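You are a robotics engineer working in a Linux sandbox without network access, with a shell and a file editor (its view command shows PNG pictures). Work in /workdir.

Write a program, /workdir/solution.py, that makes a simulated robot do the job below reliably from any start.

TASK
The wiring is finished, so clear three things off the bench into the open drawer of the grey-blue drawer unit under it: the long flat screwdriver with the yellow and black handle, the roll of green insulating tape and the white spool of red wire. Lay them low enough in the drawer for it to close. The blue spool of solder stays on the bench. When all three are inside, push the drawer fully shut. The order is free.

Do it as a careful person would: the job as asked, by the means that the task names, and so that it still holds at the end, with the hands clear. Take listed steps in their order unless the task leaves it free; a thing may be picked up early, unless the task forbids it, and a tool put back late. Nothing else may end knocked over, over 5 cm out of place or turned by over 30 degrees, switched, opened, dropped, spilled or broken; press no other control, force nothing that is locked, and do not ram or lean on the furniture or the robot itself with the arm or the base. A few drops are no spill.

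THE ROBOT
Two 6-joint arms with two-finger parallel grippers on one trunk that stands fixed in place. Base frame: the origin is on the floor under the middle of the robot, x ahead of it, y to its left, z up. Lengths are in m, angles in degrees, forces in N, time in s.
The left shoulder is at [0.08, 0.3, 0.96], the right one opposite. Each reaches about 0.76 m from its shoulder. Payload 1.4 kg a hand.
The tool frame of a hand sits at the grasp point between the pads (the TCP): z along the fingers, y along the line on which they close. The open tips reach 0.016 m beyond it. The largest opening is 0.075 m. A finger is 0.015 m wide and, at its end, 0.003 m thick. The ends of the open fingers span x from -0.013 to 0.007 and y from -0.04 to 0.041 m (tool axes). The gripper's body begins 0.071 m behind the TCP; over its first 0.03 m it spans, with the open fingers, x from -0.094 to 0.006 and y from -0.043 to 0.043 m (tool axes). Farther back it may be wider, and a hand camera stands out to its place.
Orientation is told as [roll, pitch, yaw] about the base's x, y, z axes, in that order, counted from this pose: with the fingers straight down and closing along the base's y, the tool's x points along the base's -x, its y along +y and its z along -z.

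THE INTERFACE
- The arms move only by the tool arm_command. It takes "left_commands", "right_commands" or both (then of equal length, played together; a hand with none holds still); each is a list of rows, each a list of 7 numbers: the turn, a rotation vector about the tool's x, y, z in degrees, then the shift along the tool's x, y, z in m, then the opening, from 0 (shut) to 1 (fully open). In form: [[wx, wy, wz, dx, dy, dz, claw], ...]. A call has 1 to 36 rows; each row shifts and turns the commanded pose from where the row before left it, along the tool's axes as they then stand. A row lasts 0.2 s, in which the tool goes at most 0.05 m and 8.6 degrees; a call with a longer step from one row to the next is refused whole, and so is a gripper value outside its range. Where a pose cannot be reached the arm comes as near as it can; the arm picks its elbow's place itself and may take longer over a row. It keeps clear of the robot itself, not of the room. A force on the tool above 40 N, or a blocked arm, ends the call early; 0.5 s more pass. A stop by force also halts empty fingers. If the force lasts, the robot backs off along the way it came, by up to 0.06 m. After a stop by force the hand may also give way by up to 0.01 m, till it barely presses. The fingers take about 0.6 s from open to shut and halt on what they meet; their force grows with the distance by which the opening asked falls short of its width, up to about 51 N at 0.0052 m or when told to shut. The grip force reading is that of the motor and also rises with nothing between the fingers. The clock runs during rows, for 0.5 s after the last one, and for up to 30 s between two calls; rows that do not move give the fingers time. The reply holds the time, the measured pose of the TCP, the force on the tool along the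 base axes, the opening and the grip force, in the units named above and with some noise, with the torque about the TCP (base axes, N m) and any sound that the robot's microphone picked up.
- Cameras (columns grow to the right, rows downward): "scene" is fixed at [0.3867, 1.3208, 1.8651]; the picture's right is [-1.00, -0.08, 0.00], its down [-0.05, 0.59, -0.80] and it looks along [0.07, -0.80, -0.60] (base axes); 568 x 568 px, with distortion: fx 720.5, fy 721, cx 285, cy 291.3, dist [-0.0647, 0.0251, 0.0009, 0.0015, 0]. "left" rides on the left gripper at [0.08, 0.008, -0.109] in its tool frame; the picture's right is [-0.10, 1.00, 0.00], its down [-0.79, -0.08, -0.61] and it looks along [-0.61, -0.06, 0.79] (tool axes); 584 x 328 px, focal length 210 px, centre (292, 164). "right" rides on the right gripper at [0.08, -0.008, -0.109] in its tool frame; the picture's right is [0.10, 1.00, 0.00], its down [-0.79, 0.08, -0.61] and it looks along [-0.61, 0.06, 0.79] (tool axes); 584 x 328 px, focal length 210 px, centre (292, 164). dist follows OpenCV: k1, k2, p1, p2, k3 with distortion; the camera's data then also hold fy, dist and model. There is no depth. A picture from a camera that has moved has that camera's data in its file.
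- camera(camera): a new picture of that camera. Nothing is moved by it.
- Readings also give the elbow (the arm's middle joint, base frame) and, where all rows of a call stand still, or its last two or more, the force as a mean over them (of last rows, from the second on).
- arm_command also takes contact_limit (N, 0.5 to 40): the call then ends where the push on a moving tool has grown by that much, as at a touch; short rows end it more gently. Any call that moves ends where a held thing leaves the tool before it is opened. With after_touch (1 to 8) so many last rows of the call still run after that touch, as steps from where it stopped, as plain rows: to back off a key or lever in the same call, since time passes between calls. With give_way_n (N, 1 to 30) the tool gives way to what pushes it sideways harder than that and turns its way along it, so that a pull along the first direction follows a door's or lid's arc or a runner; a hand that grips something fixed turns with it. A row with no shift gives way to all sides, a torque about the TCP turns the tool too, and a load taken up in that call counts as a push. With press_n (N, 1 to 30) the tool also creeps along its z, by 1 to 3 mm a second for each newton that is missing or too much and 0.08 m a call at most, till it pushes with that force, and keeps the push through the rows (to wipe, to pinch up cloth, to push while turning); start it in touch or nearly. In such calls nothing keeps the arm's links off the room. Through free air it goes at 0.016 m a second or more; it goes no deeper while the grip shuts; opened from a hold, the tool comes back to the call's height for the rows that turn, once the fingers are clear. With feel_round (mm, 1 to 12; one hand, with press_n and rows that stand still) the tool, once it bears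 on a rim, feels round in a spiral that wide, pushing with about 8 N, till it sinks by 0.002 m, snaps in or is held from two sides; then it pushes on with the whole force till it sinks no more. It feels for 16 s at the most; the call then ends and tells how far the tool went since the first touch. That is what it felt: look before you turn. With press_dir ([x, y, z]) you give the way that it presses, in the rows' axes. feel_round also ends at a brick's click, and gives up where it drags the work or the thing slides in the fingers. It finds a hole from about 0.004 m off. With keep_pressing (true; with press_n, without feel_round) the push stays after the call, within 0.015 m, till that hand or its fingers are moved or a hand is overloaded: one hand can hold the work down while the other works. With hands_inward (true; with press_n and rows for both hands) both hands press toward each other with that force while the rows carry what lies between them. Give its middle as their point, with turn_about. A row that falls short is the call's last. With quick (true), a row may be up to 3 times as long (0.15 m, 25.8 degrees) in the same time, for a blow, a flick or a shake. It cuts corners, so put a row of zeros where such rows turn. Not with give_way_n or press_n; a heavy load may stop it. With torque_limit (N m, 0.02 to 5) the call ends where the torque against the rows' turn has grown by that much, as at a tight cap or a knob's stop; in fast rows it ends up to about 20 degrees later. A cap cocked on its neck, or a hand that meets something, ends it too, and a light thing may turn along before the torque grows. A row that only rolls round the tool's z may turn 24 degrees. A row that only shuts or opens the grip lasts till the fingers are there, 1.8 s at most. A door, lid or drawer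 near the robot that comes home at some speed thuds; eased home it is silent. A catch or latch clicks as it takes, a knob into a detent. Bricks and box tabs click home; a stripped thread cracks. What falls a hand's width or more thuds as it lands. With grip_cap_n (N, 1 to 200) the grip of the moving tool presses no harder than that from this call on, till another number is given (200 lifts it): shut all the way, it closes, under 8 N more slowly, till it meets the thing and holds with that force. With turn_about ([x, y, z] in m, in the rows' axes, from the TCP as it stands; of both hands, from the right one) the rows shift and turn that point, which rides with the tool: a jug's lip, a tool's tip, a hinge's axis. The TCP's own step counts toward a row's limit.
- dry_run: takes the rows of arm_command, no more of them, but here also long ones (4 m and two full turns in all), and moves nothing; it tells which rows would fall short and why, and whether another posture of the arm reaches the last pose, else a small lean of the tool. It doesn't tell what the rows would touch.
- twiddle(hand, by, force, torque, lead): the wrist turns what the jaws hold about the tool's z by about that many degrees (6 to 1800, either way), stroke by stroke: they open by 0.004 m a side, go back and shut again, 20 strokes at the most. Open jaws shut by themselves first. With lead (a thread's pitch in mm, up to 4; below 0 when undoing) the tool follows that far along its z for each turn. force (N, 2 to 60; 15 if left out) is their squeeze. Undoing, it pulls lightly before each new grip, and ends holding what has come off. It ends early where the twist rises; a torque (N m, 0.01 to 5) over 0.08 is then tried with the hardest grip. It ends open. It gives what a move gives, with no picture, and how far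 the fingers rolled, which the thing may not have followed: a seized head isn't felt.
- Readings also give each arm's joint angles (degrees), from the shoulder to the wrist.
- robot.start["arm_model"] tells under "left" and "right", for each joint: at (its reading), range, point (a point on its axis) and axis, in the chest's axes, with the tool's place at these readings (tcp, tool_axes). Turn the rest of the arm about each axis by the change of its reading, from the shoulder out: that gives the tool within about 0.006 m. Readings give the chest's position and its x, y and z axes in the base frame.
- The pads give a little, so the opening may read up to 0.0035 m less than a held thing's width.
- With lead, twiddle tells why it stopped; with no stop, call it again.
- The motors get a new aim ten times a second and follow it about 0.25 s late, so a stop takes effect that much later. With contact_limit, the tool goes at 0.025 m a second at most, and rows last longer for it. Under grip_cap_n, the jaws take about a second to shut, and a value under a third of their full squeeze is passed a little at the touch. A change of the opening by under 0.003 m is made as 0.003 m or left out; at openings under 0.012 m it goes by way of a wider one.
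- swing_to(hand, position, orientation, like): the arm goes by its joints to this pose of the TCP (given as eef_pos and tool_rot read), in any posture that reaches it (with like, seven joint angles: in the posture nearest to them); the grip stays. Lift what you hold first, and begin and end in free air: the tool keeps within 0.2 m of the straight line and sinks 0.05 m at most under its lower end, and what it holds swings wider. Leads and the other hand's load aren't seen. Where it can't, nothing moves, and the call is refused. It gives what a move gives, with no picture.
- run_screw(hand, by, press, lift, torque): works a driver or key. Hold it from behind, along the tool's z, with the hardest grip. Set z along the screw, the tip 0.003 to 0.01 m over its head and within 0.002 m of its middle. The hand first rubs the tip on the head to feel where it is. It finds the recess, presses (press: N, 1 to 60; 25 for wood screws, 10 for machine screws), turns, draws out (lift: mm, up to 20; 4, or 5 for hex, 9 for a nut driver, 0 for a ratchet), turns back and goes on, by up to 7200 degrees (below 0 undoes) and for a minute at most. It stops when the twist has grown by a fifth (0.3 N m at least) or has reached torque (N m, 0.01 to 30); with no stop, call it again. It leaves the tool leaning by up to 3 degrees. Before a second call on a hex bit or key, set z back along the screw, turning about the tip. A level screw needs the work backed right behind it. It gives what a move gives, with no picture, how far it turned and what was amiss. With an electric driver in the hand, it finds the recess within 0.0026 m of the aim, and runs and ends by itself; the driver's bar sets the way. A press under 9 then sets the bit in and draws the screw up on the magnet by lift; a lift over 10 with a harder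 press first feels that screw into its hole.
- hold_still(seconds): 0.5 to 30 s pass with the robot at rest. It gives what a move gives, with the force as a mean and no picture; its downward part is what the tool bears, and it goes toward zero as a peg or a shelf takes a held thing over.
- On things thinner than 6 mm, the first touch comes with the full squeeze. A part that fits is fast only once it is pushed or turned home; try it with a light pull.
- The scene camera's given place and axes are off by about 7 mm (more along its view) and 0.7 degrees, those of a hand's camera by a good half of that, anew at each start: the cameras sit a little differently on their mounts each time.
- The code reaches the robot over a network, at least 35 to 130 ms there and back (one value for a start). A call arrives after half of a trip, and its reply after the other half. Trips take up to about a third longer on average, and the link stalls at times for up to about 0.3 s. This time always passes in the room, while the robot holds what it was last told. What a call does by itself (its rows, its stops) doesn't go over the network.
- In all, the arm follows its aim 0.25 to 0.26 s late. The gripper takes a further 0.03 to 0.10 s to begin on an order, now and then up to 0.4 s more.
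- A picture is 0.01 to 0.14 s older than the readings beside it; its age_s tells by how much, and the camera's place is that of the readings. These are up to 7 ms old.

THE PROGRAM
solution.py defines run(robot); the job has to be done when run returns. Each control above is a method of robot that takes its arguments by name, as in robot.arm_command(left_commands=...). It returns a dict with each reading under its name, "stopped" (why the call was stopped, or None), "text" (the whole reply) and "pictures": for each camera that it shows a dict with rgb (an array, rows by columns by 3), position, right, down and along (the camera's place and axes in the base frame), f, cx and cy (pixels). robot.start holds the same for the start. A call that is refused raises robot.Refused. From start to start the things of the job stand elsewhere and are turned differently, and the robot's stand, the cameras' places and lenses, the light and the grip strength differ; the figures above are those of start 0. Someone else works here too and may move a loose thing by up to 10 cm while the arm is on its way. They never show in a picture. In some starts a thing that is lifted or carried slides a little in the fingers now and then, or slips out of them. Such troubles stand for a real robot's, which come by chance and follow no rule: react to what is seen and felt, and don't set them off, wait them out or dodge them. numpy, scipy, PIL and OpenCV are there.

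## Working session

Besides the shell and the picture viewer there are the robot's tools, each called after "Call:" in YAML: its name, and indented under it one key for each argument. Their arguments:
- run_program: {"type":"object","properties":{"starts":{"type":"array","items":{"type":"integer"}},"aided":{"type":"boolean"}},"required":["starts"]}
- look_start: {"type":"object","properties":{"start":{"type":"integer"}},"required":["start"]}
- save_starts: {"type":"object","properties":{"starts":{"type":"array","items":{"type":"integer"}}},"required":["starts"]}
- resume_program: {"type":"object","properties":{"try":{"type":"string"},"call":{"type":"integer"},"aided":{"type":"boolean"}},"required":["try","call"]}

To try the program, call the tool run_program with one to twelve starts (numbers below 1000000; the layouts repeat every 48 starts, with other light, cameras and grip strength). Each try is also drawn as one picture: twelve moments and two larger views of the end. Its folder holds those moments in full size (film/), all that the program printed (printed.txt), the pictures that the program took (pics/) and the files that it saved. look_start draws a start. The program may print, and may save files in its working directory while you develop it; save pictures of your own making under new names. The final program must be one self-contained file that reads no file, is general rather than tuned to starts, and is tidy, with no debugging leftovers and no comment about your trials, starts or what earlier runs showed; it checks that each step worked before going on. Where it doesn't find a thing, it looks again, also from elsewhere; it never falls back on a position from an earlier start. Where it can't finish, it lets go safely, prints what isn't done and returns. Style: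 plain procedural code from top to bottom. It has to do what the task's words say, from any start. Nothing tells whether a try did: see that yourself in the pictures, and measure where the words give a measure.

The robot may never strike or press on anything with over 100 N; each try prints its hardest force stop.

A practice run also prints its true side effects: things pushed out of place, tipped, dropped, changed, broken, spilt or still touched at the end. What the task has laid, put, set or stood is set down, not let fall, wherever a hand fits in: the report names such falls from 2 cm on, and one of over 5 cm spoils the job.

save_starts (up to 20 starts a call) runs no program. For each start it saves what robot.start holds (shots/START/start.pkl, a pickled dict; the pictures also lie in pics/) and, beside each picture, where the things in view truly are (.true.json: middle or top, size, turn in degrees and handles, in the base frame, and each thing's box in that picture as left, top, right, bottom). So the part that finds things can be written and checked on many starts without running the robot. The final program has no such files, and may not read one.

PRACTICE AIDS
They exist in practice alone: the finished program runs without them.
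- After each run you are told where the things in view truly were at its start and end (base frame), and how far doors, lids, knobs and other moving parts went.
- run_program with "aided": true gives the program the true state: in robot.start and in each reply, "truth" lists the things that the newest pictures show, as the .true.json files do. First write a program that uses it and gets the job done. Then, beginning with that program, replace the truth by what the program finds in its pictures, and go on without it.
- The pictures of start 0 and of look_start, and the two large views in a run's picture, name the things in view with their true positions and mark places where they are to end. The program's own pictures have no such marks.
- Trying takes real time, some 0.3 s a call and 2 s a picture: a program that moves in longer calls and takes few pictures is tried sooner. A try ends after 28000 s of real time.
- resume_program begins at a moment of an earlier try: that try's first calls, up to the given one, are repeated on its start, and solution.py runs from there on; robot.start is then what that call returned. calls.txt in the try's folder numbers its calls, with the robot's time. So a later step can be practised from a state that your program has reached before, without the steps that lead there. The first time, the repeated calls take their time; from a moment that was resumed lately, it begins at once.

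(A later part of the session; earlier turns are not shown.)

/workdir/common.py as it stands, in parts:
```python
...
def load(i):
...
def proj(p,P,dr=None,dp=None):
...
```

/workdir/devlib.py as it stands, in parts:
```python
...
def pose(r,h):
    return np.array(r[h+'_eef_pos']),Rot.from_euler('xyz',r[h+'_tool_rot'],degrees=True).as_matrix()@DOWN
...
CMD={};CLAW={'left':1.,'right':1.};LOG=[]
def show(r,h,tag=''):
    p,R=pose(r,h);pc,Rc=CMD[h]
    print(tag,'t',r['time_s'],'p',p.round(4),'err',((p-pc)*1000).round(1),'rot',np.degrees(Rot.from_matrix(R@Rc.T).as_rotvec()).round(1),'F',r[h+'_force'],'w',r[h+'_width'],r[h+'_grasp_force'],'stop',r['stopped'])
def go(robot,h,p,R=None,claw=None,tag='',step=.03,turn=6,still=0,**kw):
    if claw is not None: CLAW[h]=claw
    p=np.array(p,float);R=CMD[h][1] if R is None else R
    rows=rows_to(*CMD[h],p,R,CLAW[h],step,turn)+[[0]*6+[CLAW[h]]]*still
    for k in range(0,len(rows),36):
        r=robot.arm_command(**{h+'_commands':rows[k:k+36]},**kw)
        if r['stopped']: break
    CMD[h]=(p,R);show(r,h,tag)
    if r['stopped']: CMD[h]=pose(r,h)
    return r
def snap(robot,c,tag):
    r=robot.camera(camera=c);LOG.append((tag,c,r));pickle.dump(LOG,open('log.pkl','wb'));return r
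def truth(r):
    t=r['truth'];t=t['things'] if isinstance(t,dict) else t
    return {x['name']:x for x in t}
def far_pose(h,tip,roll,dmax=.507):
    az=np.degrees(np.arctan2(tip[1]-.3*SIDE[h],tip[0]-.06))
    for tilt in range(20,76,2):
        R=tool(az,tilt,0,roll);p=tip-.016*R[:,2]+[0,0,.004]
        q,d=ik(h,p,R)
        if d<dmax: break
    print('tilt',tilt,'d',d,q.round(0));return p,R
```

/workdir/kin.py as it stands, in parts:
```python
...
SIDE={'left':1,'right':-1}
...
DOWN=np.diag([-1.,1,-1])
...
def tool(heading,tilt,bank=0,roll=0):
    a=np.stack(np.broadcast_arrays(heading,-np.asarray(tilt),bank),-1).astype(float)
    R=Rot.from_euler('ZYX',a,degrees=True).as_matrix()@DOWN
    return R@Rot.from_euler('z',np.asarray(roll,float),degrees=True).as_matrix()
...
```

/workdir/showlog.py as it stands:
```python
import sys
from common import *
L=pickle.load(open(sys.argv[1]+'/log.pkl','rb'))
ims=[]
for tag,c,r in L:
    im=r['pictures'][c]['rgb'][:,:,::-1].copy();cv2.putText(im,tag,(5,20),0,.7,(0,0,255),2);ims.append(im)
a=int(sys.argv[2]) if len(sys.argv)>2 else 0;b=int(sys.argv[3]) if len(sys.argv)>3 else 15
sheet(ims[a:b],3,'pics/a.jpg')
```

```bash
cd /workdir; python3 - <<'E'
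from common import *
L=pickle.load(open('runs/006_start30/log.pkl','rb'))
print(L[0][2].keys(),L[0][2]['text'])
for k,(tag,c,r) in enumerate(L[:12]):
    p=r['pictures'][c]
    print(tag,c,p['position'],p['along'],p['age_s'],[ (t['centre'],t.get('box'),proj(p,t['centre']).round()) for t in r['truth'] if t['name']==('spool of red wire' if k<7 else 'insulating tape')])
E
```

```text
dict_keys(['stopped', 'text', 'taken', 'truth', 'pictures']) taken
pre right [ 0.6068 -0.186   1.    ] [ 0.7854 -0.5555 -0.2732] 0.04 [([0.814, -0.251, 0.864], None, array([[250.,  86.]]))]
over right [ 0.6922 -0.182   0.9749] [ 0.8064 -0.5547 -0.2046] 0.04 [([0.819, -0.251, 0.864], None, array([[200., 116.]]))]
touch right [ 0.6903 -0.1827  0.959 ] [ 0.8    -0.5547 -0.2291] 0.023 [([0.819, -0.251, 0.864], None, array([[225., 120.]]))]
touch scene [ 0.4413 -0.7594  1.3534] [ 0.2402  0.8108 -0.5337] 0.059 [([0.819, -0.251, 0.864], None, array([[431., 356.]]))]
drag right [ 0.6333 -0.184   0.9339] [ 0.7987 -0.5563 -0.2291] 0.016 [([0.819, -0.251, 0.864], None, array([[284., 106.]]))]
drag right [ 0.5779 -0.1889  0.9151] [ 0.8057 -0.5569 -0.202 ] 0.016 [([0.819, -0.251, 0.864], None, array([[311.,  91.]]))]
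up right [ 0.5685 -0.1892  0.9876] [ 0.7998 -0.557  -0.2239] 0.035 [([0.819, -0.251, 0.864], None, array([[263.,  78.]]))]
pre left [0.5796 0.2127 1.0306] [ 0.6256  0.5986 -0.5003] 0.047 [([0.75, 0.289, 0.859], None, array([[306.,  88.]]))]
over left [0.6605 0.2123 0.9794] [ 0.6281  0.5982 -0.4976] 0.023 [([0.75, 0.289, 0.859], None, array([[337., 125.]]))]
touch left [0.6604 0.2121 0.9847] [ 0.6289  0.5983 -0.4965] 0.047 [([0.75, 0.289, 0.859], None, array([[342., 122.]]))]
touch scene [ 0.4413 -0.7594  1.3534] [ 0.2402  0.8108 -0.5337] 0.112 [([0.75, 0.289, 0.859], None, array([[284., 220.]]))]
drag left [0.6022 0.2109 0.9503] [ 0.6088  0.5996 -0.5196] 0.026 [([0.75, 0.289, 0.859], None, array([[256., 122.]]))]
```

```bash
cd /workdir; cat >> devlib.py <<'E'
def extra(r):
    keep=[l for l in r['text'].split('\n') if not l.startswith(('time_s','left_','right_','chest')) and 'joints allow' not in l]
    if keep: print('   >>',keep)
def sync(robot,h,p,R):
    r=robot.swing_to(hand=h,position=list(map(float,p)),orientation=Rot.from_matrix(R@DOWN).as_euler('xyz',degrees=True).tolist())
    CMD[h]=(np.array(p,float),R);show(r,h,'swing');extra(r);return r
E
sed -i "s/CMD\[h\]=(p,R);show(r,h,tag)/CMD[h]=(p,R);show(r,h,tag);extra(r)/; s/'stop',r\['stopped'\])/r[h+'_joint angles'])/" devlib.py
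cat > exp.py <<'E'
def run(robot):
    r=robot.start;T=truth(r)
    for h in SIDE: CMD[h]=pose(r,h)
    h='right';c=np.array([.814,-.251,.878]);u=np.array([c[0]-.06,c[1]-.3*SIDE[h],0]);u/=np.linalg.norm(u)
    p,R=far_pose(h,c,90)
    p0,R0=CMD[h]
    go(robot,h,p0+[0,0,.1],claw=0)
    go(robot,h,p-.08*u+[0,0,.07],R,tag='pre');snap(robot,h,'pre')
    go(robot,h,p+[0,0,.05],tag='over',step=.01);snap(robot,h,'over5')
    for k in range(3):
        go(robot,h,CMD[h][0],tag='still')
    snap(robot,h,'over5');snap(robot,'scene','over5')
    for z in (.04,.03,.02,.01,0,-.005,-.01):
        go(robot,h,p+[0,0,z],tag='z%.3f'%z,step=.004);snap(robot,h,'z%.3f'%z)
    for k in range(3):
        r=go(robot,h,CMD[h][0]-.04*u,tag='drag',step=.008);print(truth(snap(robot,h,'drag'))['spool of red wire'])
    r=go(robot,h,CMD[h][0]+[0,0,.08],tag='up');snap(robot,h,'up')
    sync(robot,h,p0+[0,0,.1],R0)
    go(robot,h,CMD[h][0],tag='still')
E
cat kin.py devlib.py exp.py > solution.py
```

```text
(no output)
```

Call:
run_program:
  starts: [30]
  aided: true

```text
start 30: the program ran to its end; ended at 27 s after 34 calls; force stops 0; side effects: none; picture: runs/007_start30/film.png
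truly, at the start (base frame, m): flat screwdriver middle [0.662, -0.088, 0.865], turned -142.0 degrees; second drawer inside top [0.598, -0.12, 0.503], turned -90.0 degrees; insulating tape middle [0.75, 0.289, 0.859], turned 82.0 degrees; spool of red wire middle [0.814, -0.251, 0.864], turned -119.0 degrees; second drawer middle [0.541, -0.12, 0.511], slid to 0.25 (shut 0.0, open 0.395)
truly, at the end (base frame, m): flat screwdriver middle [0.662, -0.088, 0.865], turned -142.0 degrees; second drawer inside top [0.598, -0.12, 0.503], turned -90.0 degrees; insulating tape middle [0.75, 0.289, 0.859], turned 82.0 degrees; spool of red wire middle [0.711, -0.253, 0.864], turned -120.0 degrees; second drawer middle [0.541, -0.12, 0.511], slid to 0.25 (shut 0.0, open 0.395)
truly, parts that move: second drawer slides from 0 (shut) to 395 (open) mm: 250 at the start, 250 to 250 on the way, 250 at the end; glue gun trigger turns from 0 (shut) to 24 (open) degrees: -0 at the start, -0 to -0 on the way, -0 at the end; top drawer slides from 0 (shut) to 395 (open) mm: 0 at the start, 0 to 0 on the way, 0 at the end; amplifier gain knob turns from 0 (shut) to 270 (open) degrees: 0 at the start, 0 to 0 on the way, 0 at the end; fume fan switch turns from -12 (shut) to 12 (open) degrees: -12 at the start, -12 to -12 on the way, -12 at the end
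 0.0, 35.1, 7.8, 85.8, 88.0]
z0.040 t 11.7 p [ 0.7997 -0.254   0.9398] err [ 0.3 -2.1 11.3] rot [-0.1 -0.8  0.2] F [-6.2, -0.2, 1.3] w 0.0 43.7 [-0.7, 71.3, 0.0, 34.7, 7.3, 85.9, 88.0]
z0.030 t 13.0 p [ 0.7998 -0.2533  0.9287] err [ 0.4 -1.4 10.2] rot [-0.2 -0.5  0.2] F [6.0, -0.8, 1.0] w 0.0 43.9 [-0.7, 71.9, 0.0, 35.7, 5.9, 85.9, 88.0]
z0.020 t 14.2 p [ 0.7998 -0.2525  0.9192] err [ 0.4 -0.6 10.7] rot [-0.2 -0.6  0.2] F [-9.4, 1.0, 0.7] w 0.0 44.0 [-0.6, 72.4, 0.0, 37.0, 4.1, 85.9, 88.0]
z0.010 t 15.4 p [ 0.801  -0.253   0.9116] err [ 1.6 -1.1 13.1] rot [-0.1 -1.   0.2] F [3.3, -0.3, 2.3] w 0.0 43.6 [-0.7, 73.2, 0.0, 37.5, 2.4, 85.9, 88.0]
z0.000 t 16.6 p [ 0.804  -0.2523  0.9105] err [ 4.6 -0.4 22. ] rot [-0.  -2.8  0.1] F [-12.6, 0.4, 2.2] w 0.0 43.5 [-0.6, 73.8, 0.0, 38.2, -0.8, 85.9, 88.2]
z-0.005 t 17.6 p [ 0.8044 -0.2523  0.9104] err [ 5.  -0.4 26.9] rot [ 0.  -3.2  0.1] F [-2.0, 0.4, 3.2] w 0.0 43.8 [-0.6, 73.9, 0.0, 38.4, -1.4, 85.9, 88.2]
z-0.010 t 18.6 p [ 0.805  -0.2529  0.91  ] err [ 5.6 -1.  31.5] rot [ 0.  -3.4  0.1] F [-0.2, -0.5, 2.9] w 0.0 44.0 [-0.7, 74.1, 0.0, 38.2, -1.7, 85.9, 88.2]
drag t 20.4 p [ 0.7697 -0.2542  0.904 ] err [10.2  0.3 25.5] rot [ 0.2 -4.5 -0.1] F [9.9, -0.8, 0.6] w 0.0 44.2 [-0.8, 62.4, 0.0, 64.2, -17.0, 85.9, 88.4]
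{'name': 'spool of red wire', 'centre': [0.794, -0.25, 0.864], 'size': [0.062, 0.059, 0.028], 'yaw': -120.0, 'tilt': 0, 'foot_top_z': [0.85, 0.878]}
drag t 22.2 p [ 0.7323 -0.2553  0.9099] err [12.7  1.8 31.4] rot [ 0.3 -5.7 -0.2] F [7.1, 1.2, 0.6] w 0.0 43.5 [-1.0, 53.4, 0.0, 81.8, -26.8, 85.8, 88.5]
{'name': 'spool of red wire', 'centre': [0.755, -0.25, 0.864], 'size': [0.062, 0.059, 0.028], 'yaw': -120.0, 'tilt': 0, 'foot_top_z': [0.85, 0.878]}
drag t 24.0 p [ 0.6926 -0.258   0.9095] err [12.9  1.7 31. ] rot [ 0.4 -5.7 -0.1] F [6.3, 0.7, 0.5] w 0.0 43.7 [-1.4, 46.2, 0.0, 96.2, -34.0, 85.2, 88.4]
{'name': 'spool of red wire', 'centre': [0.716, -0.252, 0.864], 'size': [0.062, 0.059, 0.028], 'yaw': -120.0, 'tilt': 0, 'foot_top_z': [0.85, 0.878]}
up t 25.2 p [ 0.6774 -0.2576  0.9466] err [ -2.3   2.1 -11.9] rot [ 0.4  1.2 -0.1] F [0.0, -0.2, -3.6] w 0.0 43.7 [-1.4, 37.7, 0.0, 94.5, -16.9, 85.2, 88.3]
swing t 26.6 p [ 0.3955 -0.2998  0.9792] err [-3.2 -0.4 -4.7] rot [-0.   1.3 -0.2] F [-1.5, -0.1, -2.6] w 0.0 44.3 [0.3, 25.2, 0.0, 74.1, 81.7, 90.4, 0.0]
still t 27.4 p [ 0.3954 -0.2997  0.9793] err [-3.3 -0.3 -4.6] rot [-0.   1.3 -0.2] F [-0.2, -0.7, -2.6] w 0.0 43.3 [0.3, 25.2, 0.0, 74.1, 81.7, 90.4, 0.0]
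```

```bash
cd /workdir; head -8 runs/007_start30/printed.txt; python3 showlog.py runs/007_start30 1 13; python3 - <<'E'
from common import *
L=pickle.load(open('runs/007_start30/log.pkl','rb'))
for k,(tag,c,r) in enumerate(L):
    p=r['pictures'][c]
    print(tag,c,p['position'],[ (t['centre'],t.get('box'),proj(p,t['centre']).round()) for t in r['truth'] if t['name']=='spool of red wire'])
E
```

```text
tilt 66 d 0.5037714597284567 [-1. 75. 39.  0. 86. 88.]
 t 1.4 p [ 0.3973 -0.3002  0.9784] err [-1.4 -0.8 -5.5] rot [ 0.1  0.8 -0. ] F [-3.3, 0.5, -1.6] w 0.0 43.6 [0.2, 25.0, 0.0, 74.4, 81.1, 90.3, -0.4]
pre t 5.7 p [ 0.7162 -0.2585  0.9626] err [-3.4 -1.4  4.1] rot [-0.1  0.1 -0. ] F [-6.5, -1.5, 2.2] w 0.0 43.8 [-1.4, 44.2, 0.0, 80.1, -10.0, 85.4, 87.8]
over t 8.1 p [ 0.7981 -0.254   0.9511] err [-1.3 -2.1 12.6] rot [-0.2 -1.4  0.1] F [-17.4, 0.9, -0.6] w 0.0 43.5 [-0.8, 69.6, 0.0, 36.1, 7.0, 85.9, 88.0]
still t 8.9 p [ 0.7971 -0.2539  0.9417] err [-2.3 -2.   3.2] rot [-0.2 -0.2  0.2] F [-16.5, 0.1, -1.3] w 0.0 43.7 [-0.8, 70.3, 0.0, 35.8, 7.8, 85.8, 88.0]
still t 9.7 p [ 0.7981 -0.2539  0.9468] err [-1.3 -2.   8.3] rot [-0.1 -0.8  0.2] F [-14.4, -0.6, -0.1] w 0.0 43.8 [-0.8, 70.3, 0.0, 35.1, 7.8, 85.8, 88.0]
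still t 10.4 p [ 0.7981 -0.2538  0.9468] err [-1.3 -1.9  8.3] rot [-0.1 -0.8  0.2] F [-13.7, -0.8, -0.2] w 0.0 44.1 [-0.8, 70.3, 0.0, 35.1, 7.8, 85.8, 88.0]
z0.040 t 11.7 p [ 0.7997 -0.254   0.9398] err [ 0.3 -2.1 11.3] rot [-0.1 -0.8  0.2] F [-6.2, -0.2, 1.3] w 0.0 43.7 [-0.7, 71.3, 0.0, 34.7, 7.3, 85.9, 88.0]
pre right [ 0.6077 -0.1854  1.0005] [([0.814, -0.251, 0.864], None, array([[247.,  85.]]))]
over5 right [ 0.6883 -0.181   0.987 ] [([0.814, -0.251, 0.864], None, array([[198., 113.]]))]
over5 right [ 0.6888 -0.181   0.9824] [([0.814, -0.251, 0.864], None, array([[205., 114.]]))]
over5 scene [ 0.4413 -0.7594  1.3534] [([0.814, -0.251, 0.864], None, array([[428., 357.]]))]
z0.040 right [ 0.6904 -0.1807  0.9756] [([0.814, -0.251, 0.864], None, array([[211., 117.]]))]
z0.030 right [ 0.6905 -0.1805  0.965 ] [([0.814, -0.251, 0.864], None, array([[223., 121.]]))]
z0.020 right [ 0.6906 -0.18    0.9552] [([0.814, -0.251, 0.864], None, array([[234., 125.]]))]
z0.010 right [ 0.6914 -0.18    0.9469] [([0.814, -0.251, 0.864], None, array([[241., 129.]]))]
z0.000 right [ 0.6934 -0.1797  0.9426] [([0.818, -0.251, 0.864], None, array([[241., 130.]]))]
z-0.005 right [ 0.6938 -0.1797  0.9418] [([0.819, -0.251, 0.864], None, array([[241., 130.]]))]
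z-0.010 right [ 0.6945 -0.1799  0.9409] [([0.82, -0.251, 0.864], None, array([[242., 129.]]))]
drag right [ 0.6591 -0.1808  0.9345] [([0.794, -0.25, 0.864], None, array([[251., 124.]]))]
drag right [ 0.6204 -0.182   0.9366] [([0.755, -0.25, 0.864], None, array([[245., 122.]]))]
drag right [ 0.5808 -0.1851  0.9365] [([0.716, -0.252, 0.864], None, array([[246., 121.]]))]
up right [ 0.5699 -0.1848  0.9868] [([0.711, -0.253, 0.864], None, array([[223., 107.]]))]
```

View /workdir/pics/a.jpg

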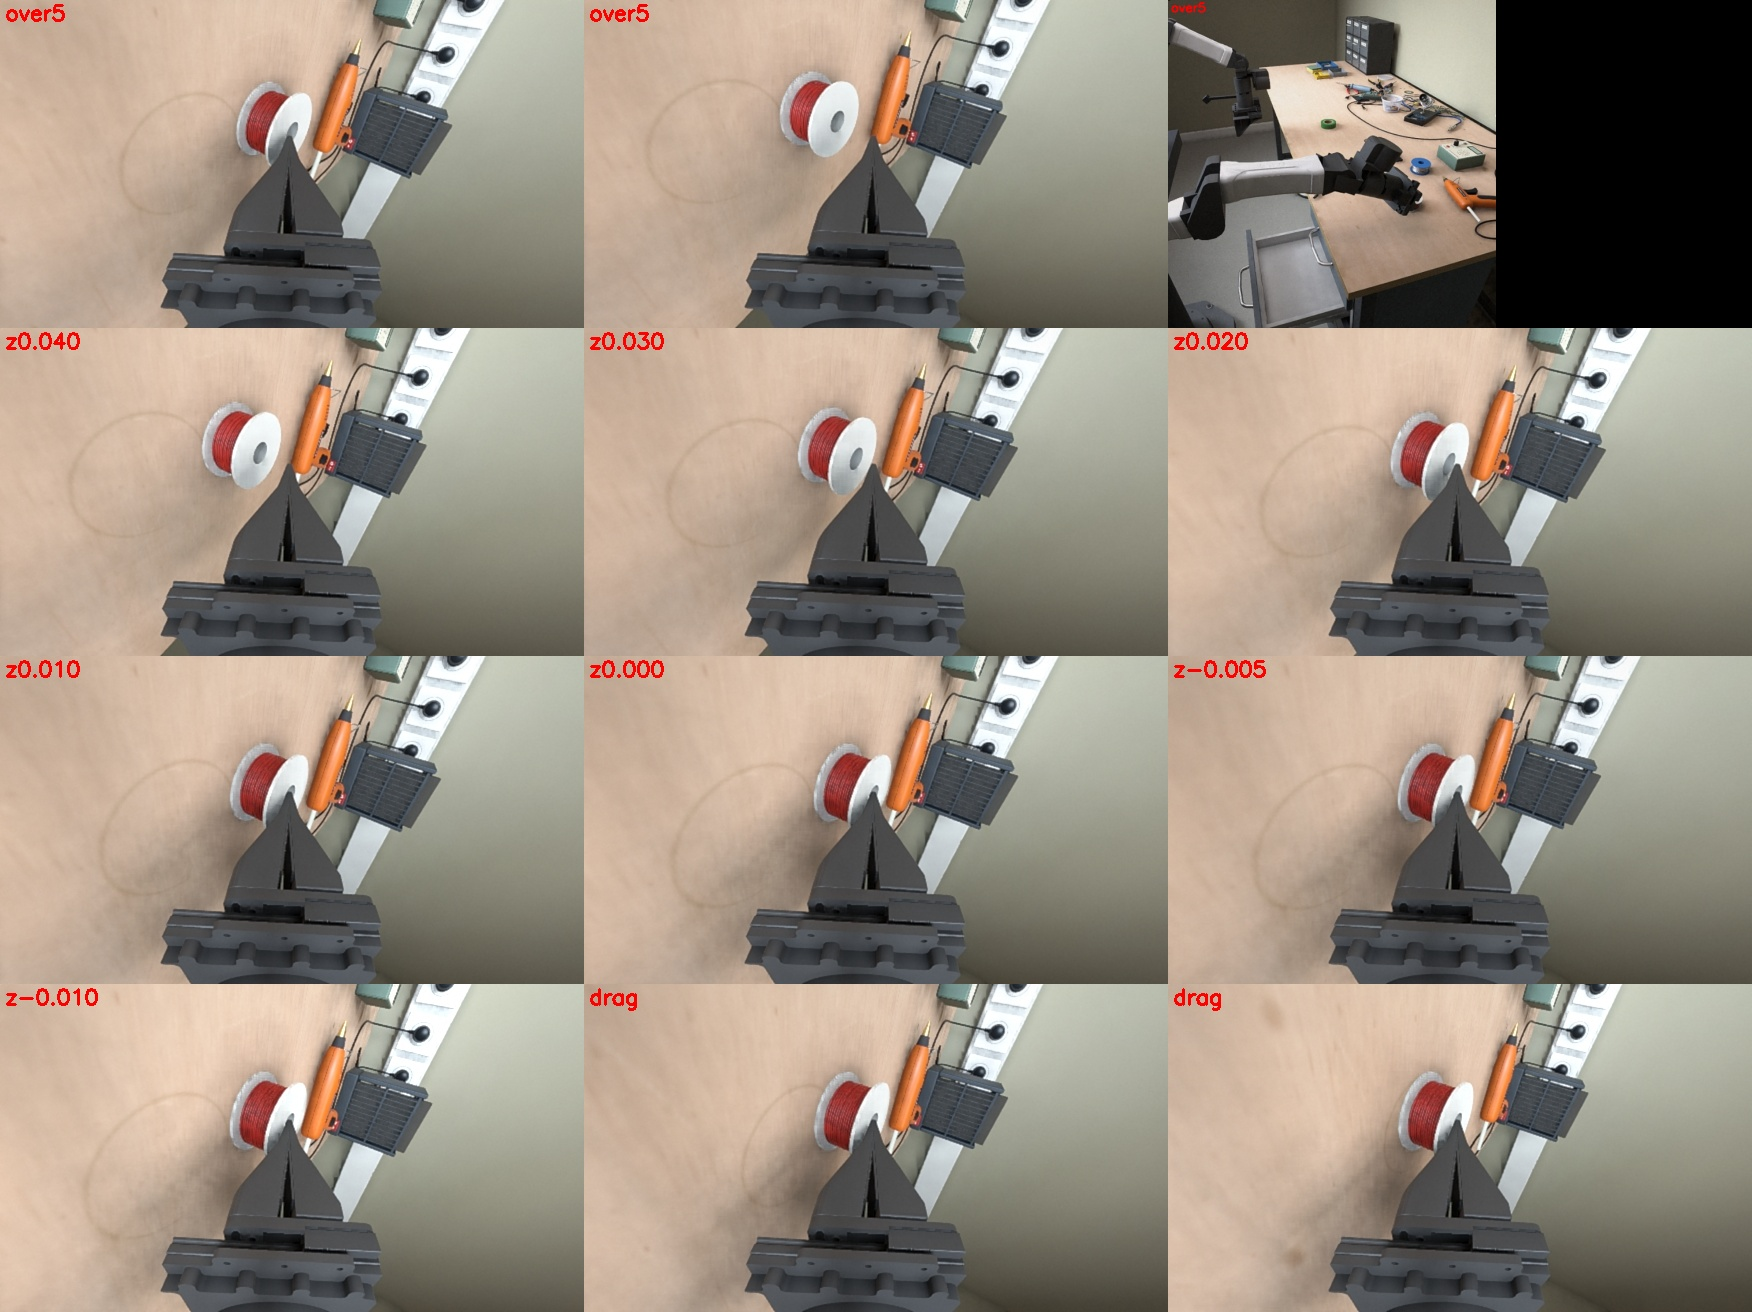

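```bash
cd /workdir; cat > exp.py <<'E'
def run(robot):
    r=robot.start;T=truth(r)
    for h in SIDE: CMD[h]=pose(r,h)
    h='right';c=np.array([.814,-.251,.878]);u=np.array([c[0]-.06,c[1]-.3*SIDE[h],0]);u/=np.linalg.norm(u)
    p,R=far_pose(h,c,90)
    p0,R0=CMD[h]
    go(robot,h,p0+[0,0,.1],claw=0)
    go(robot,h,p-.08*u+[0,0,.07],R,tag='pre')
    for k in range(8): snap(robot,h,'pre')
    go(robot,h,p+[0,0,.08],tag='over',step=.01)
    for k in range(16): snap(robot,h,'over')
    go(robot,h,[.55,-.25,1.0],tool(5,30),claw=1,tag='mid')
    for k in range(8): snap(robot,h,'mid')
    go(robot,h,[.65,-.25,.95],tool(5,45),claw=1,tag='mid2')
    for k in range(8): snap(robot,h,'mid2')
E
cat kin.py devlib.py exp.py > solution.py
```

```text
(no output)
```

Call:
run_program:
  starts: [30]
  aided: true

```text
start 30: the program ran to its end; ended at 15 s after 45 calls; force stops 0; side effects: none; picture: runs/008_start30/film.png
truly, at the start (base frame, m): flat screwdriver middle [0.662, -0.088, 0.865], turned -142.0 degrees; second drawer inside top [0.598, -0.12, 0.503], turned -90.0 degrees; insulating tape middle [0.75, 0.289, 0.859], turned 82.0 degrees; spool of red wire middle [0.814, -0.251, 0.864], turned -119.0 degrees; second drawer middle [0.541, -0.12, 0.511], slid to 0.25 (shut 0.0, open 0.395)
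truly, at the end (base frame, m): flat screwdriver middle [0.662, -0.088, 0.865], turned -142.0 degrees; second drawer inside top [0.598, -0.12, 0.503], turned -90.0 degrees; insulating tape middle [0.75, 0.289, 0.859], turned 82.0 degrees; spool of red wire middle [0.805, -0.25, 0.864], turned -117.0 degrees; second drawer middle [0.541, -0.12, 0.511], slid to 0.25 (shut 0.0, open 0.395); glue stick in the gun middle [0.942, -0.325, 0.865], turned -170.0 degrees; spool of solder middle [0.93, -0.11, 0.864], turned -90.0 degrees; brass tip cleaner middle [0.875, -0.01, 0.859], turned -90.0 degrees; hot glue gun middle [0.998, -0.264, 0.865], turned 171.0 degrees; tip cleaner tray middle [0.875, -0.01, 0.854], turned -90.0 degrees; glue gun trigger middle [0.99, -0.267, 0.865], turned to -0.0 degrees (shut 0.0, open 24.0); top drawer middle [0.791, -0.12, 0.616], slid to 0.0 (shut 0.0, open 0.395); new brass piezo disc middle [0.855, 0.12, 0.85], turned -90.0 degrees
truly, parts that move: second drawer slides from 0 (shut) to 395 (open) mm: 250 at the start, 250 to 250 on the way, 250 at the end; glue gun trigger turns from 0 (shut) to 24 (open) degrees: -0 at the start, -0 to -0 on the way, -0 at the end; top drawer slides from 0 (shut) to 395 (open) mm: 0 at the start, 0 to 0 on the way, 0 at the end; amplifier gain knob turns from 0 (shut) to 270 (open) degrees: 0 at the start, 0 to 0 on the way, 0 at the end
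tilt 66 d 0.5037714597284567 [-1. 75. 39.  0. 86. 88.]
 t 1.4 p [ 0.3973 -0.3002  0.9784] err [-1.4 -0.8 -5.5] rot [ 0.1  0.8 -0. ] F [-3.3, 0.5, -1.6] w 0.0 43.6 [0.2, 25.0, 0.0, 74.4, 81.1, 90.3, -0.4]
pre t 5.5 p [ 0.7154 -0.2588  0.9614] err [-4.2 -1.7  2.9] rot [-0.   0.5  0.3] F [-11.0, -1.1, 1.7] w 0.0 43.8 [-1.5, 44.2, 0.0, 80.0, -9.6, 85.0, 87.7]
over t 8.2 p [ 0.7984 -0.2547  0.9812] err [-1.  -2.8 12.7] rot [-0.2 -1.2  0.4] F [-13.8, 0.8, -0.7] w 0.0 43.5 [-0.9, 71.2, 0.0, 25.9, 15.8, 85.5, 87.8]
mid t 13.1 p [ 0.5535 -0.2516  0.995 ] err [ 3.5 -1.6 -5. ] rot [ 0.4  0.4 -0.2] F [7.3, 0.4, 2.8] w 0.0751 0.0 [5.5, 33.9, 0.0, 59.3, 57.2, 89.9, 0.8]
mid2 t 14.9 p [ 0.6465 -0.2488  0.9537] err [-3.5  1.2  3.7] rot [0.1 0.1 0. ] F [-11.9, -0.5, -2.7] w 0.0751 0.0 [5.0, 42.4, 0.0, 61.3, 31.4, 89.9, 0.0]
```

```bash
cd /workdir; cat > osc.py <<'E'
from common import *
import sys
L=pickle.load(open(sys.argv[1]+'/log.pkl','rb'));t=[l.split()[1] for l in open(sys.argv[1]+'/calls.txt') if 'camera' in l]
def cen(m):
    n,l,s,c=cv2.connectedComponentsWithStats(m.astype(np.uint8));return c[1+s[1:,4].argmax()].round() if n>1 else None
for k,(tag,c,r) in enumerate(L):
    p=r['pictures'][c];h=cv2.cvtColor(p['rgb'],cv2.COLOR_RGB2HSV)
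    print(tag,t[k],p['age_s'],p['position'],'red',cen(((h[...,0]<5)|(h[...,0]>170))&(h[...,1]>150)),proj(p,[.814,-.251,.864]).round(),'gun',cen((h[...,0]>=6)&(h[...,0]<16)&(h[...,1]>170)),proj(p,[.975,-.264,.865]).round(),[x['centre'] for x in r['truth'] if x['name']=='spool of red wire'])
E
python3 osc.py runs/008_start30
```

```text
pre 5.5 0.04 [ 0.6068 -0.186   1.    ] red [260.  99.] [[250.  86.]] gun [318.  93.] [[302.  77.]] [[0.814, -0.251, 0.864]]
pre 5.6 0.014 [ 0.6067 -0.186   1.    ] red [260.  99.] [[250.  86.]] gun [318.  93.] [[302.  77.]] [[0.814, -0.251, 0.864]]
pre 5.6 0.03 [ 0.6067 -0.186   1.    ] red [260.  99.] [[250.  86.]] gun [319.  93.] [[302.  77.]] [[0.814, -0.251, 0.864]]
pre 5.7 0.047 [ 0.6067 -0.186   1.0001] red [260.  99.] [[250.  86.]] gun [319.  93.] [[301.  77.]] [[0.814, -0.251, 0.864]]
pre 5.7 0.03 [ 0.6067 -0.186   1.0001] red [260.  99.] [[250.  86.]] gun [319.  93.] [[301.  78.]] [[0.814, -0.251, 0.864]]
pre 5.8 0.047 [ 0.6067 -0.186   1.0001] red [260.  99.] [[250.  86.]] gun [319.  93.] [[301.  78.]] [[0.814, -0.251, 0.864]]
pre 5.8 0.03 [ 0.6067 -0.186   1.0001] red [260.  99.] [[250.  86.]] gun [319.  92.] [[301.  78.]] [[0.814, -0.251, 0.864]]
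pre 5.9 0.047 [ 0.6067 -0.186   1.0001] red [260.  99.] [[250.  86.]] gun [319.  93.] [[301.  78.]] [[0.814, -0.251, 0.864]]
over 8.3 0.046 [ 0.6883 -0.1822  1.0175] red [244. 106.] [[169. 103.]] gun [323. 108.] [[263.  85.]] [[0.814, -0.251, 0.864]]
over 8.3 0.04 [ 0.688  -0.1821  1.0194] red [245. 106.] [[166. 102.]] gun [324. 108.] [[261.  85.]] [[0.814, -0.251, 0.864]]
over 8.4 0.023 [ 0.6882 -0.1822  1.0211] red [245. 107.] [[163. 102.]] gun [324. 108.] [[259.  84.]] [[0.814, -0.251, 0.864]]
over 8.4 0.04 [ 0.688  -0.1824  1.0223] red [246. 107.] [[161. 101.]] gun [324. 108.] [[257.  84.]] [[0.814, -0.251, 0.864]]
over 8.5 0.046 [ 0.688  -0.1822  1.023 ] red [246. 107.] [[160. 101.]] gun [324. 108.] [[256.  84.]] [[0.814, -0.251, 0.864]]
over 8.6 0.04 [ 0.688  -0.1822  1.0234] red [249. 108.] [[159. 101.]] gun [326. 109.] [[256.  84.]] [[0.814, -0.251, 0.864]]
over 8.6 0.023 [ 0.688  -0.1822  1.0233] red [252. 109.] [[159. 101.]] gun [329. 109.] [[256.  84.]] [[0.814, -0.251, 0.864]]
over 8.7 0.04 [ 0.6885 -0.1822  1.0227] red [254. 109.] [[159. 102.]] gun [330. 110.] [[256.  84.]] [[0.814, -0.251, 0.864]]
over 8.7 0.033 [ 0.689  -0.182   1.0209] red [260. 112.] [[161. 102.]] gun [334. 111.] [[257.  84.]] [[0.814, -0.251, 0.864]]
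over 8.8 0.016 [ 0.6893 -0.182   1.0186] red [267. 114.] [[164. 103.]] gun [339. 113.] [[259.  85.]] [[0.814, -0.251, 0.864]]
over 8.8 0.043 [ 0.6894 -0.1822  1.0167] red [272. 116.] [[167. 104.]] gun [343. 114.] [[261.  85.]] [[0.814, -0.251, 0.864]]
over 8.9 0.026 [ 0.6894 -0.1821  1.0188] red [277. 117.] [[164. 103.]] gun [346. 114.] [[259.  85.]] [[0.814, -0.251, 0.864]]
over 8.9 0.02 [ 0.6889 -0.1821  1.0213] red [277. 117.] [[161. 103.]] gun [346. 114.] [[257.  84.]] [[0.814, -0.251, 0.864]]
over 9.0 0.046 [ 0.6887 -0.1822  1.0236] red [277. 117.] [[158. 102.]] gun [346. 115.] [[255.  84.]] [[0.814, -0.251, 0.864]]
over 9.1 0.04 [ 0.6886 -0.1821  1.0258] red [277. 117.] [[154. 102.]] gun [346. 115.] [[252.  84.]] [[0.814, -0.251, 0.864]]
over 9.1 0.023 [ 0.6887 -0.1821  1.0275] red [277. 117.] [[151. 101.]] gun [347. 115.] [[250.  83.]] [[0.814, -0.251, 0.864]]
mid 13.1 0.032 [ 0.4304 -0.2702  1.0505] red [260. 158.] [[273. 151.]] gun [247. 189.] [[263. 176.]] [[0.805, -0.25, 0.864]]
mid 13.2 0.016 [ 0.4304 -0.2702  1.0505] red [261. 158.] [[273. 151.]] gun [247. 189.] [[263. 176.]] [[0.805, -0.25, 0.864]]
mid 13.2 0.042 [ 0.4304 -0.2702  1.0504] red [260. 158.] [[273. 151.]] gun [247. 189.] [[263. 176.]] [[0.805, -0.25, 0.864]]
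mid 13.3 0.036 [ 0.4304 -0.2702  1.0504] red [260. 158.] [[273. 151.]] gun [247. 188.] [[263. 176.]] [[0.805, -0.25, 0.864]]
mid 13.3 0.019 [ 0.4304 -0.2702  1.0504] red [260. 158.] [[273. 151.]] gun [252. 185.] [[263. 176.]] [[0.805, -0.25, 0.864]]
mid 13.4 0.022 [ 0.4304 -0.2702  1.0504] red [260. 158.] [[273. 151.]] gun [247. 189.] [[263. 176.]] [[0.805, -0.25, 0.864]]
mid 13.4 0.039 [ 0.4304 -0.2702  1.0504] red [261. 158.] [[273. 151.]] gun [247. 189.] [[263. 176.]] [[0.805, -0.25, 0.864]]
mid 13.5 0.032 [ 0.4304 -0.2701  1.0504] red [260. 158.] [[273. 151.]] gun [252. 185.] [[263. 176.]] [[0.805, -0.25, 0.864]]
mid2 14.9 0.042 [ 0.5131 -0.2686  0.9748] red [263. 124.] [[277. 115.]] gun [258. 151.] [[265. 140.]] [[0.805, -0.25, 0.864]]
mid2 15.0 0.035 [ 0.5134 -0.2686  0.9747] red [264. 124.] [[277. 115.]] gun [258. 151.] [[265. 140.]] [[0.805, -0.25, 0.864]]
mid2 15.1 0.039 [ 0.5139 -0.2684  0.9744] red [263. 124.] [[277. 115.]] gun [258. 151.] [[265. 140.]] [[0.805, -0.25, 0.864]]
mid2 15.1 0.032 [ 0.5139 -0.2684  0.9744] red [264. 124.] [[277. 115.]] gun [258. 151.] [[265. 140.]] [[0.805, -0.25, 0.864]]
mid2 15.2 0.025 [ 0.5138 -0.2684  0.9745] red [263. 124.] [[277. 115.]] gun [258. 151.] [[265. 140.]] [[0.805, -0.25, 0.864]]
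mid2 15.2 0.018 [ 0.5138 -0.2684  0.9745] red [263. 124.] [[277. 115.]] gun [258. 151.] [[265. 140.]] [[0.805, -0.25, 0.864]]
mid2 15.3 0.045 [ 0.5138 -0.2684  0.9745] red [263. 124.] [[277. 115.]] gun [258. 151.] [[265. 140.]] [[0.805, -0.25, 0.864]]
mid2 15.3 0.038 [ 0.5138 -0.2684  0.9745] red [263. 124.] [[277. 115.]] gun [258. 151.] [[265. 140.]] [[0.805, -0.25, 0.864]]
```

```bash
cd /workdir; cat > kin.py <<'E'
import numpy as np
from scipy.spatial.transform import Rotation as Rot
SIDE={'left':1,'right':-1}
UPPER,FORE,LINK5,HAND,OFFSET=0.264,0.2523,0.0738,0.1665,0.0435
DOWN=np.diag([-1.,1,-1]);UP=np.array([0,0,1.])
def tool(heading,tilt,bank=0,roll=0):
    heading,tilt,bank,roll=np.broadcast_arrays(heading,tilt,bank,roll)
    R=Rot.from_euler('ZYX',np.stack([heading,-tilt,bank],-1).astype(float),degrees=True).as_matrix()@DOWN
    return R@Rot.from_rotvec(roll[...,None]*UP,degrees=True).as_matrix()
def base(h): return np.array([.06,.3*SIDE[h],.96])
def ik(hand,p,R):
    x,z=R[...,0],R[...,2]
    W=p-HAND*z-OFFSET*x-base(hand)
    az=np.arctan2(W[...,1],W[...,0])
    e=np.stack([np.cos(az),np.sin(az),0*az],-1);n=np.cross(UP,e)
    pitch=np.arctan2((z*e).sum(-1),-z[...,2])
    r=np.hypot(W[...,0],W[...,1])-0.02-LINK5*np.sin(pitch);h=W[...,2]+LINK5*np.cos(pitch)
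    bend=np.arccos(np.clip((r*r+h*h-UPPER**2-FORE**2)/(2*UPPER*FORE),-1,1))
    up=np.arctan2(r,h)-np.arctan2(FORE*np.sin(bend),UPPER+FORE*np.cos(bend))
    a6=e*np.cos(pitch)[...,None]+UP*np.sin(pitch)[...,None]
    roll=np.arctan2((R[...,1]*a6).sum(-1),-(x*a6).sum(-1))
    return np.degrees(np.stack([az,up,bend,pitch,np.arcsin(np.clip((z*n).sum(-1),-1,1)),roll],-1))
def fk(hand,q):
    az,up,bend,pitch=np.radians(np.moveaxis(q[...,:4],-1,0))[...,None]
    e=np.cos(az)*[1,0,0]+np.sin(az)*[0,1,0]
    elbow=base(hand)+(.02+UPPER*np.sin(up))*e+UPPER*np.cos(up)*UP
    wrist=elbow+FORE*(np.sin(up+bend)*e+np.cos(up+bend)*UP)
    R=tool(q[...,0],q[...,3],q[...,4],q[...,5])
    p=wrist+LINK5*(np.sin(pitch)*e-np.cos(pitch)*UP)+HAND*R[...,2]+OFFSET*R[...,0]
    return p,R,elbow,wrist
def within(q,bend=36):
    j5=166.25-q[...,3]-q[...,1]-q[...,2]
    return (q[...,2]>bend)&(q[...,2]<150)&(abs(j5)<84)&(q[...,1]<113)&(abs(q[...,4])<80)&(abs(q[...,5])<113)
E
cat >> devlib.py <<'E'
def swing(robot,h,p,R,claw=None,tag='swing'):
    if claw is not None: CLAW[h]=claw
    q0=ik(h,*CMD[h]);q1=ik(h,np.array(p,float),R)
    assert within(q1,15),q1
    for n in range(1,200):
        P,Rs,_,_=fk(h,np.linspace(q0,q1,n+1))
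        w=Rot.from_matrix(Rs[:-1].transpose(0,2,1)@Rs[1:]).as_rotvec(degrees=True);d=np.einsum('nij,ni->nj',Rs[:-1],np.diff(P,axis=0))
        if np.linalg.norm(w,axis=1).max()<7 and np.linalg.norm(d,axis=1).max()<.03 and abs(q1-q0).max()/n<8: break
    rows=np.c_[w,d,np.full(n,CLAW[h])].tolist()+[[0]*6+[CLAW[h]]]
    for k in range(0,len(rows),36): r=robot.arm_command(**{h+'_commands':rows[k:k+36]})
    CMD[h]=(np.array(p,float),R);show(r,h,tag);extra(r);LAST[0]=r;return r
E
sed -i "s/^CMD={};/LAST=[None];CMD={};/; s/CMD\[h\]=(p,R);show(r,h,tag);extra(r)/CMD[h]=(p,R);show(r,h,tag);extra(r);LAST[0]=r/; s/LOG.append((tag,c,r))/r['reading']={k:v for k,v in (LAST[0] or {}).items() if k!='pictures'};LOG.append((tag,c,r))/" devlib.py
cat > exp.py <<'E'
def run(robot):
    r=robot.start;T=truth(r)
    for h in SIDE: CMD[h]=pose(r,h)
    for h in SIDE:
        go(robot,h,CMD[h][0]+[0,0,.1],claw=0)
    for h,s in SIDE.items():
        swing(robot,h,[.42,.22*s,1.10],tool(-12*s,30));snap(robot,h,'bench')
        swing(robot,h,[.30,.17*s,.97],tool(-25*s,0));snap(robot,h,'drawer')
        swing(robot,h,base(h)+[.12,.26*s,.03],tool(65*s,0))
    snap(robot,'scene','scene')
    for name in ('spool of red wire','insulating tape','flat screwdriver'):
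        t=T[name];c=np.array(t['handles'][0] if 'handles' in t else t['centre']);c[2]=.869
        h=min(SIDE,key=lambda h:np.linalg.norm(c-base(h)));u=c-base(h);az=np.degrees(np.arctan2(u[1],u[0]));s=SIDE[h]
        best=None
        for tilt in range(10,46,5):
            hs=[t['yaw'],t['yaw']+180] if 'handles' in t else [az]
            for hd in hs:
                for b in ([0,10,-10,20,-20] if 'handles' in t else [0]):
                    R=tool(hd,tilt,b)
                    if best is None and within(ik(h,c,R)) and within(ik(h,c-.09*R[:,2],R),25): best=R
        print(name,h,best is not None)
        if best is not None:
            R=best
            swing(robot,h,c-.09*R[:,2]+[0,0,.0],R,claw=1);snap(robot,h,name[:5]+'9')
            go(robot,h,c-.05*R[:,2],step=.01,still=1);snap(robot,h,name[:5]+'5')
            go(robot,h,c-.09*R[:,2])
        else:
            c[2]=t['foot_top_z'][1]
            for tilt in range(30,76,2):
                R=tool(az,tilt,0,-90*s);p=c-.016*R[:,2]+[0,0,.04]
                if within(ik(h,p,R)): break
            e=np.array([u[0],u[1],0])/np.hypot(*u[:2])
            swing(robot,h,p-.07*e+[0,0,.03],R,claw=0);snap(robot,h,name[:5]+'far')
            go(robot,h,p-.01*e,step=.01,still=3);snap(robot,h,name[:5]+'over')
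            go(robot,h,p-.07*e+[0,0,.03])
        swing(robot,h,base(h)+[.12,.26*s,.03],tool(65*s,0))
E
cat kin.py devlib.py exp.py > solution.py; python3 - <<'E'
from kin import *
for h,s in SIDE.items():
    for p,R in (([.42,.22*s,1.10],tool(-12*s,30)),([.30,.17*s,.97],tool(-25*s,0)),(base(h)+[.12,.26*s,.03],tool(65*s,0))):
        q=ik(h,np.array(p),R);print(q.round(),166.25-q[1:4].sum(),within(q),abs(fk(h,q)[0]-p).max(),abs(fk(h,q)[1]-R).max())
E
```

```text
[-13.   8.  56.  30.   0.  -1.] 71.77135953882014 True 2.220446049250313e-16 2.220446049250313e-16
[-28.  10.  83.   0.   0.  -3.] 73.9873908972868 True 1.1102230246251565e-16 2.220446049250313e-16
[65. 13. 74.  0.  0.  0.] 79.14039529873749 True 1.1102230246251565e-16 1.1102230246251565e-16
[13.  8. 56. 30. -0.  1.] 71.77135953882014 True 2.220446049250313e-16 2.220446049250313e-16
[28. 10. 83.  0.  0.  3.] 73.9873908972868 True 1.1102230246251565e-16 2.220446049250313e-16
[-65.  13.  74.   0.   0.  -0.] 79.14039529873749 True 1.1102230246251565e-16 1.1102230246251565e-16
```

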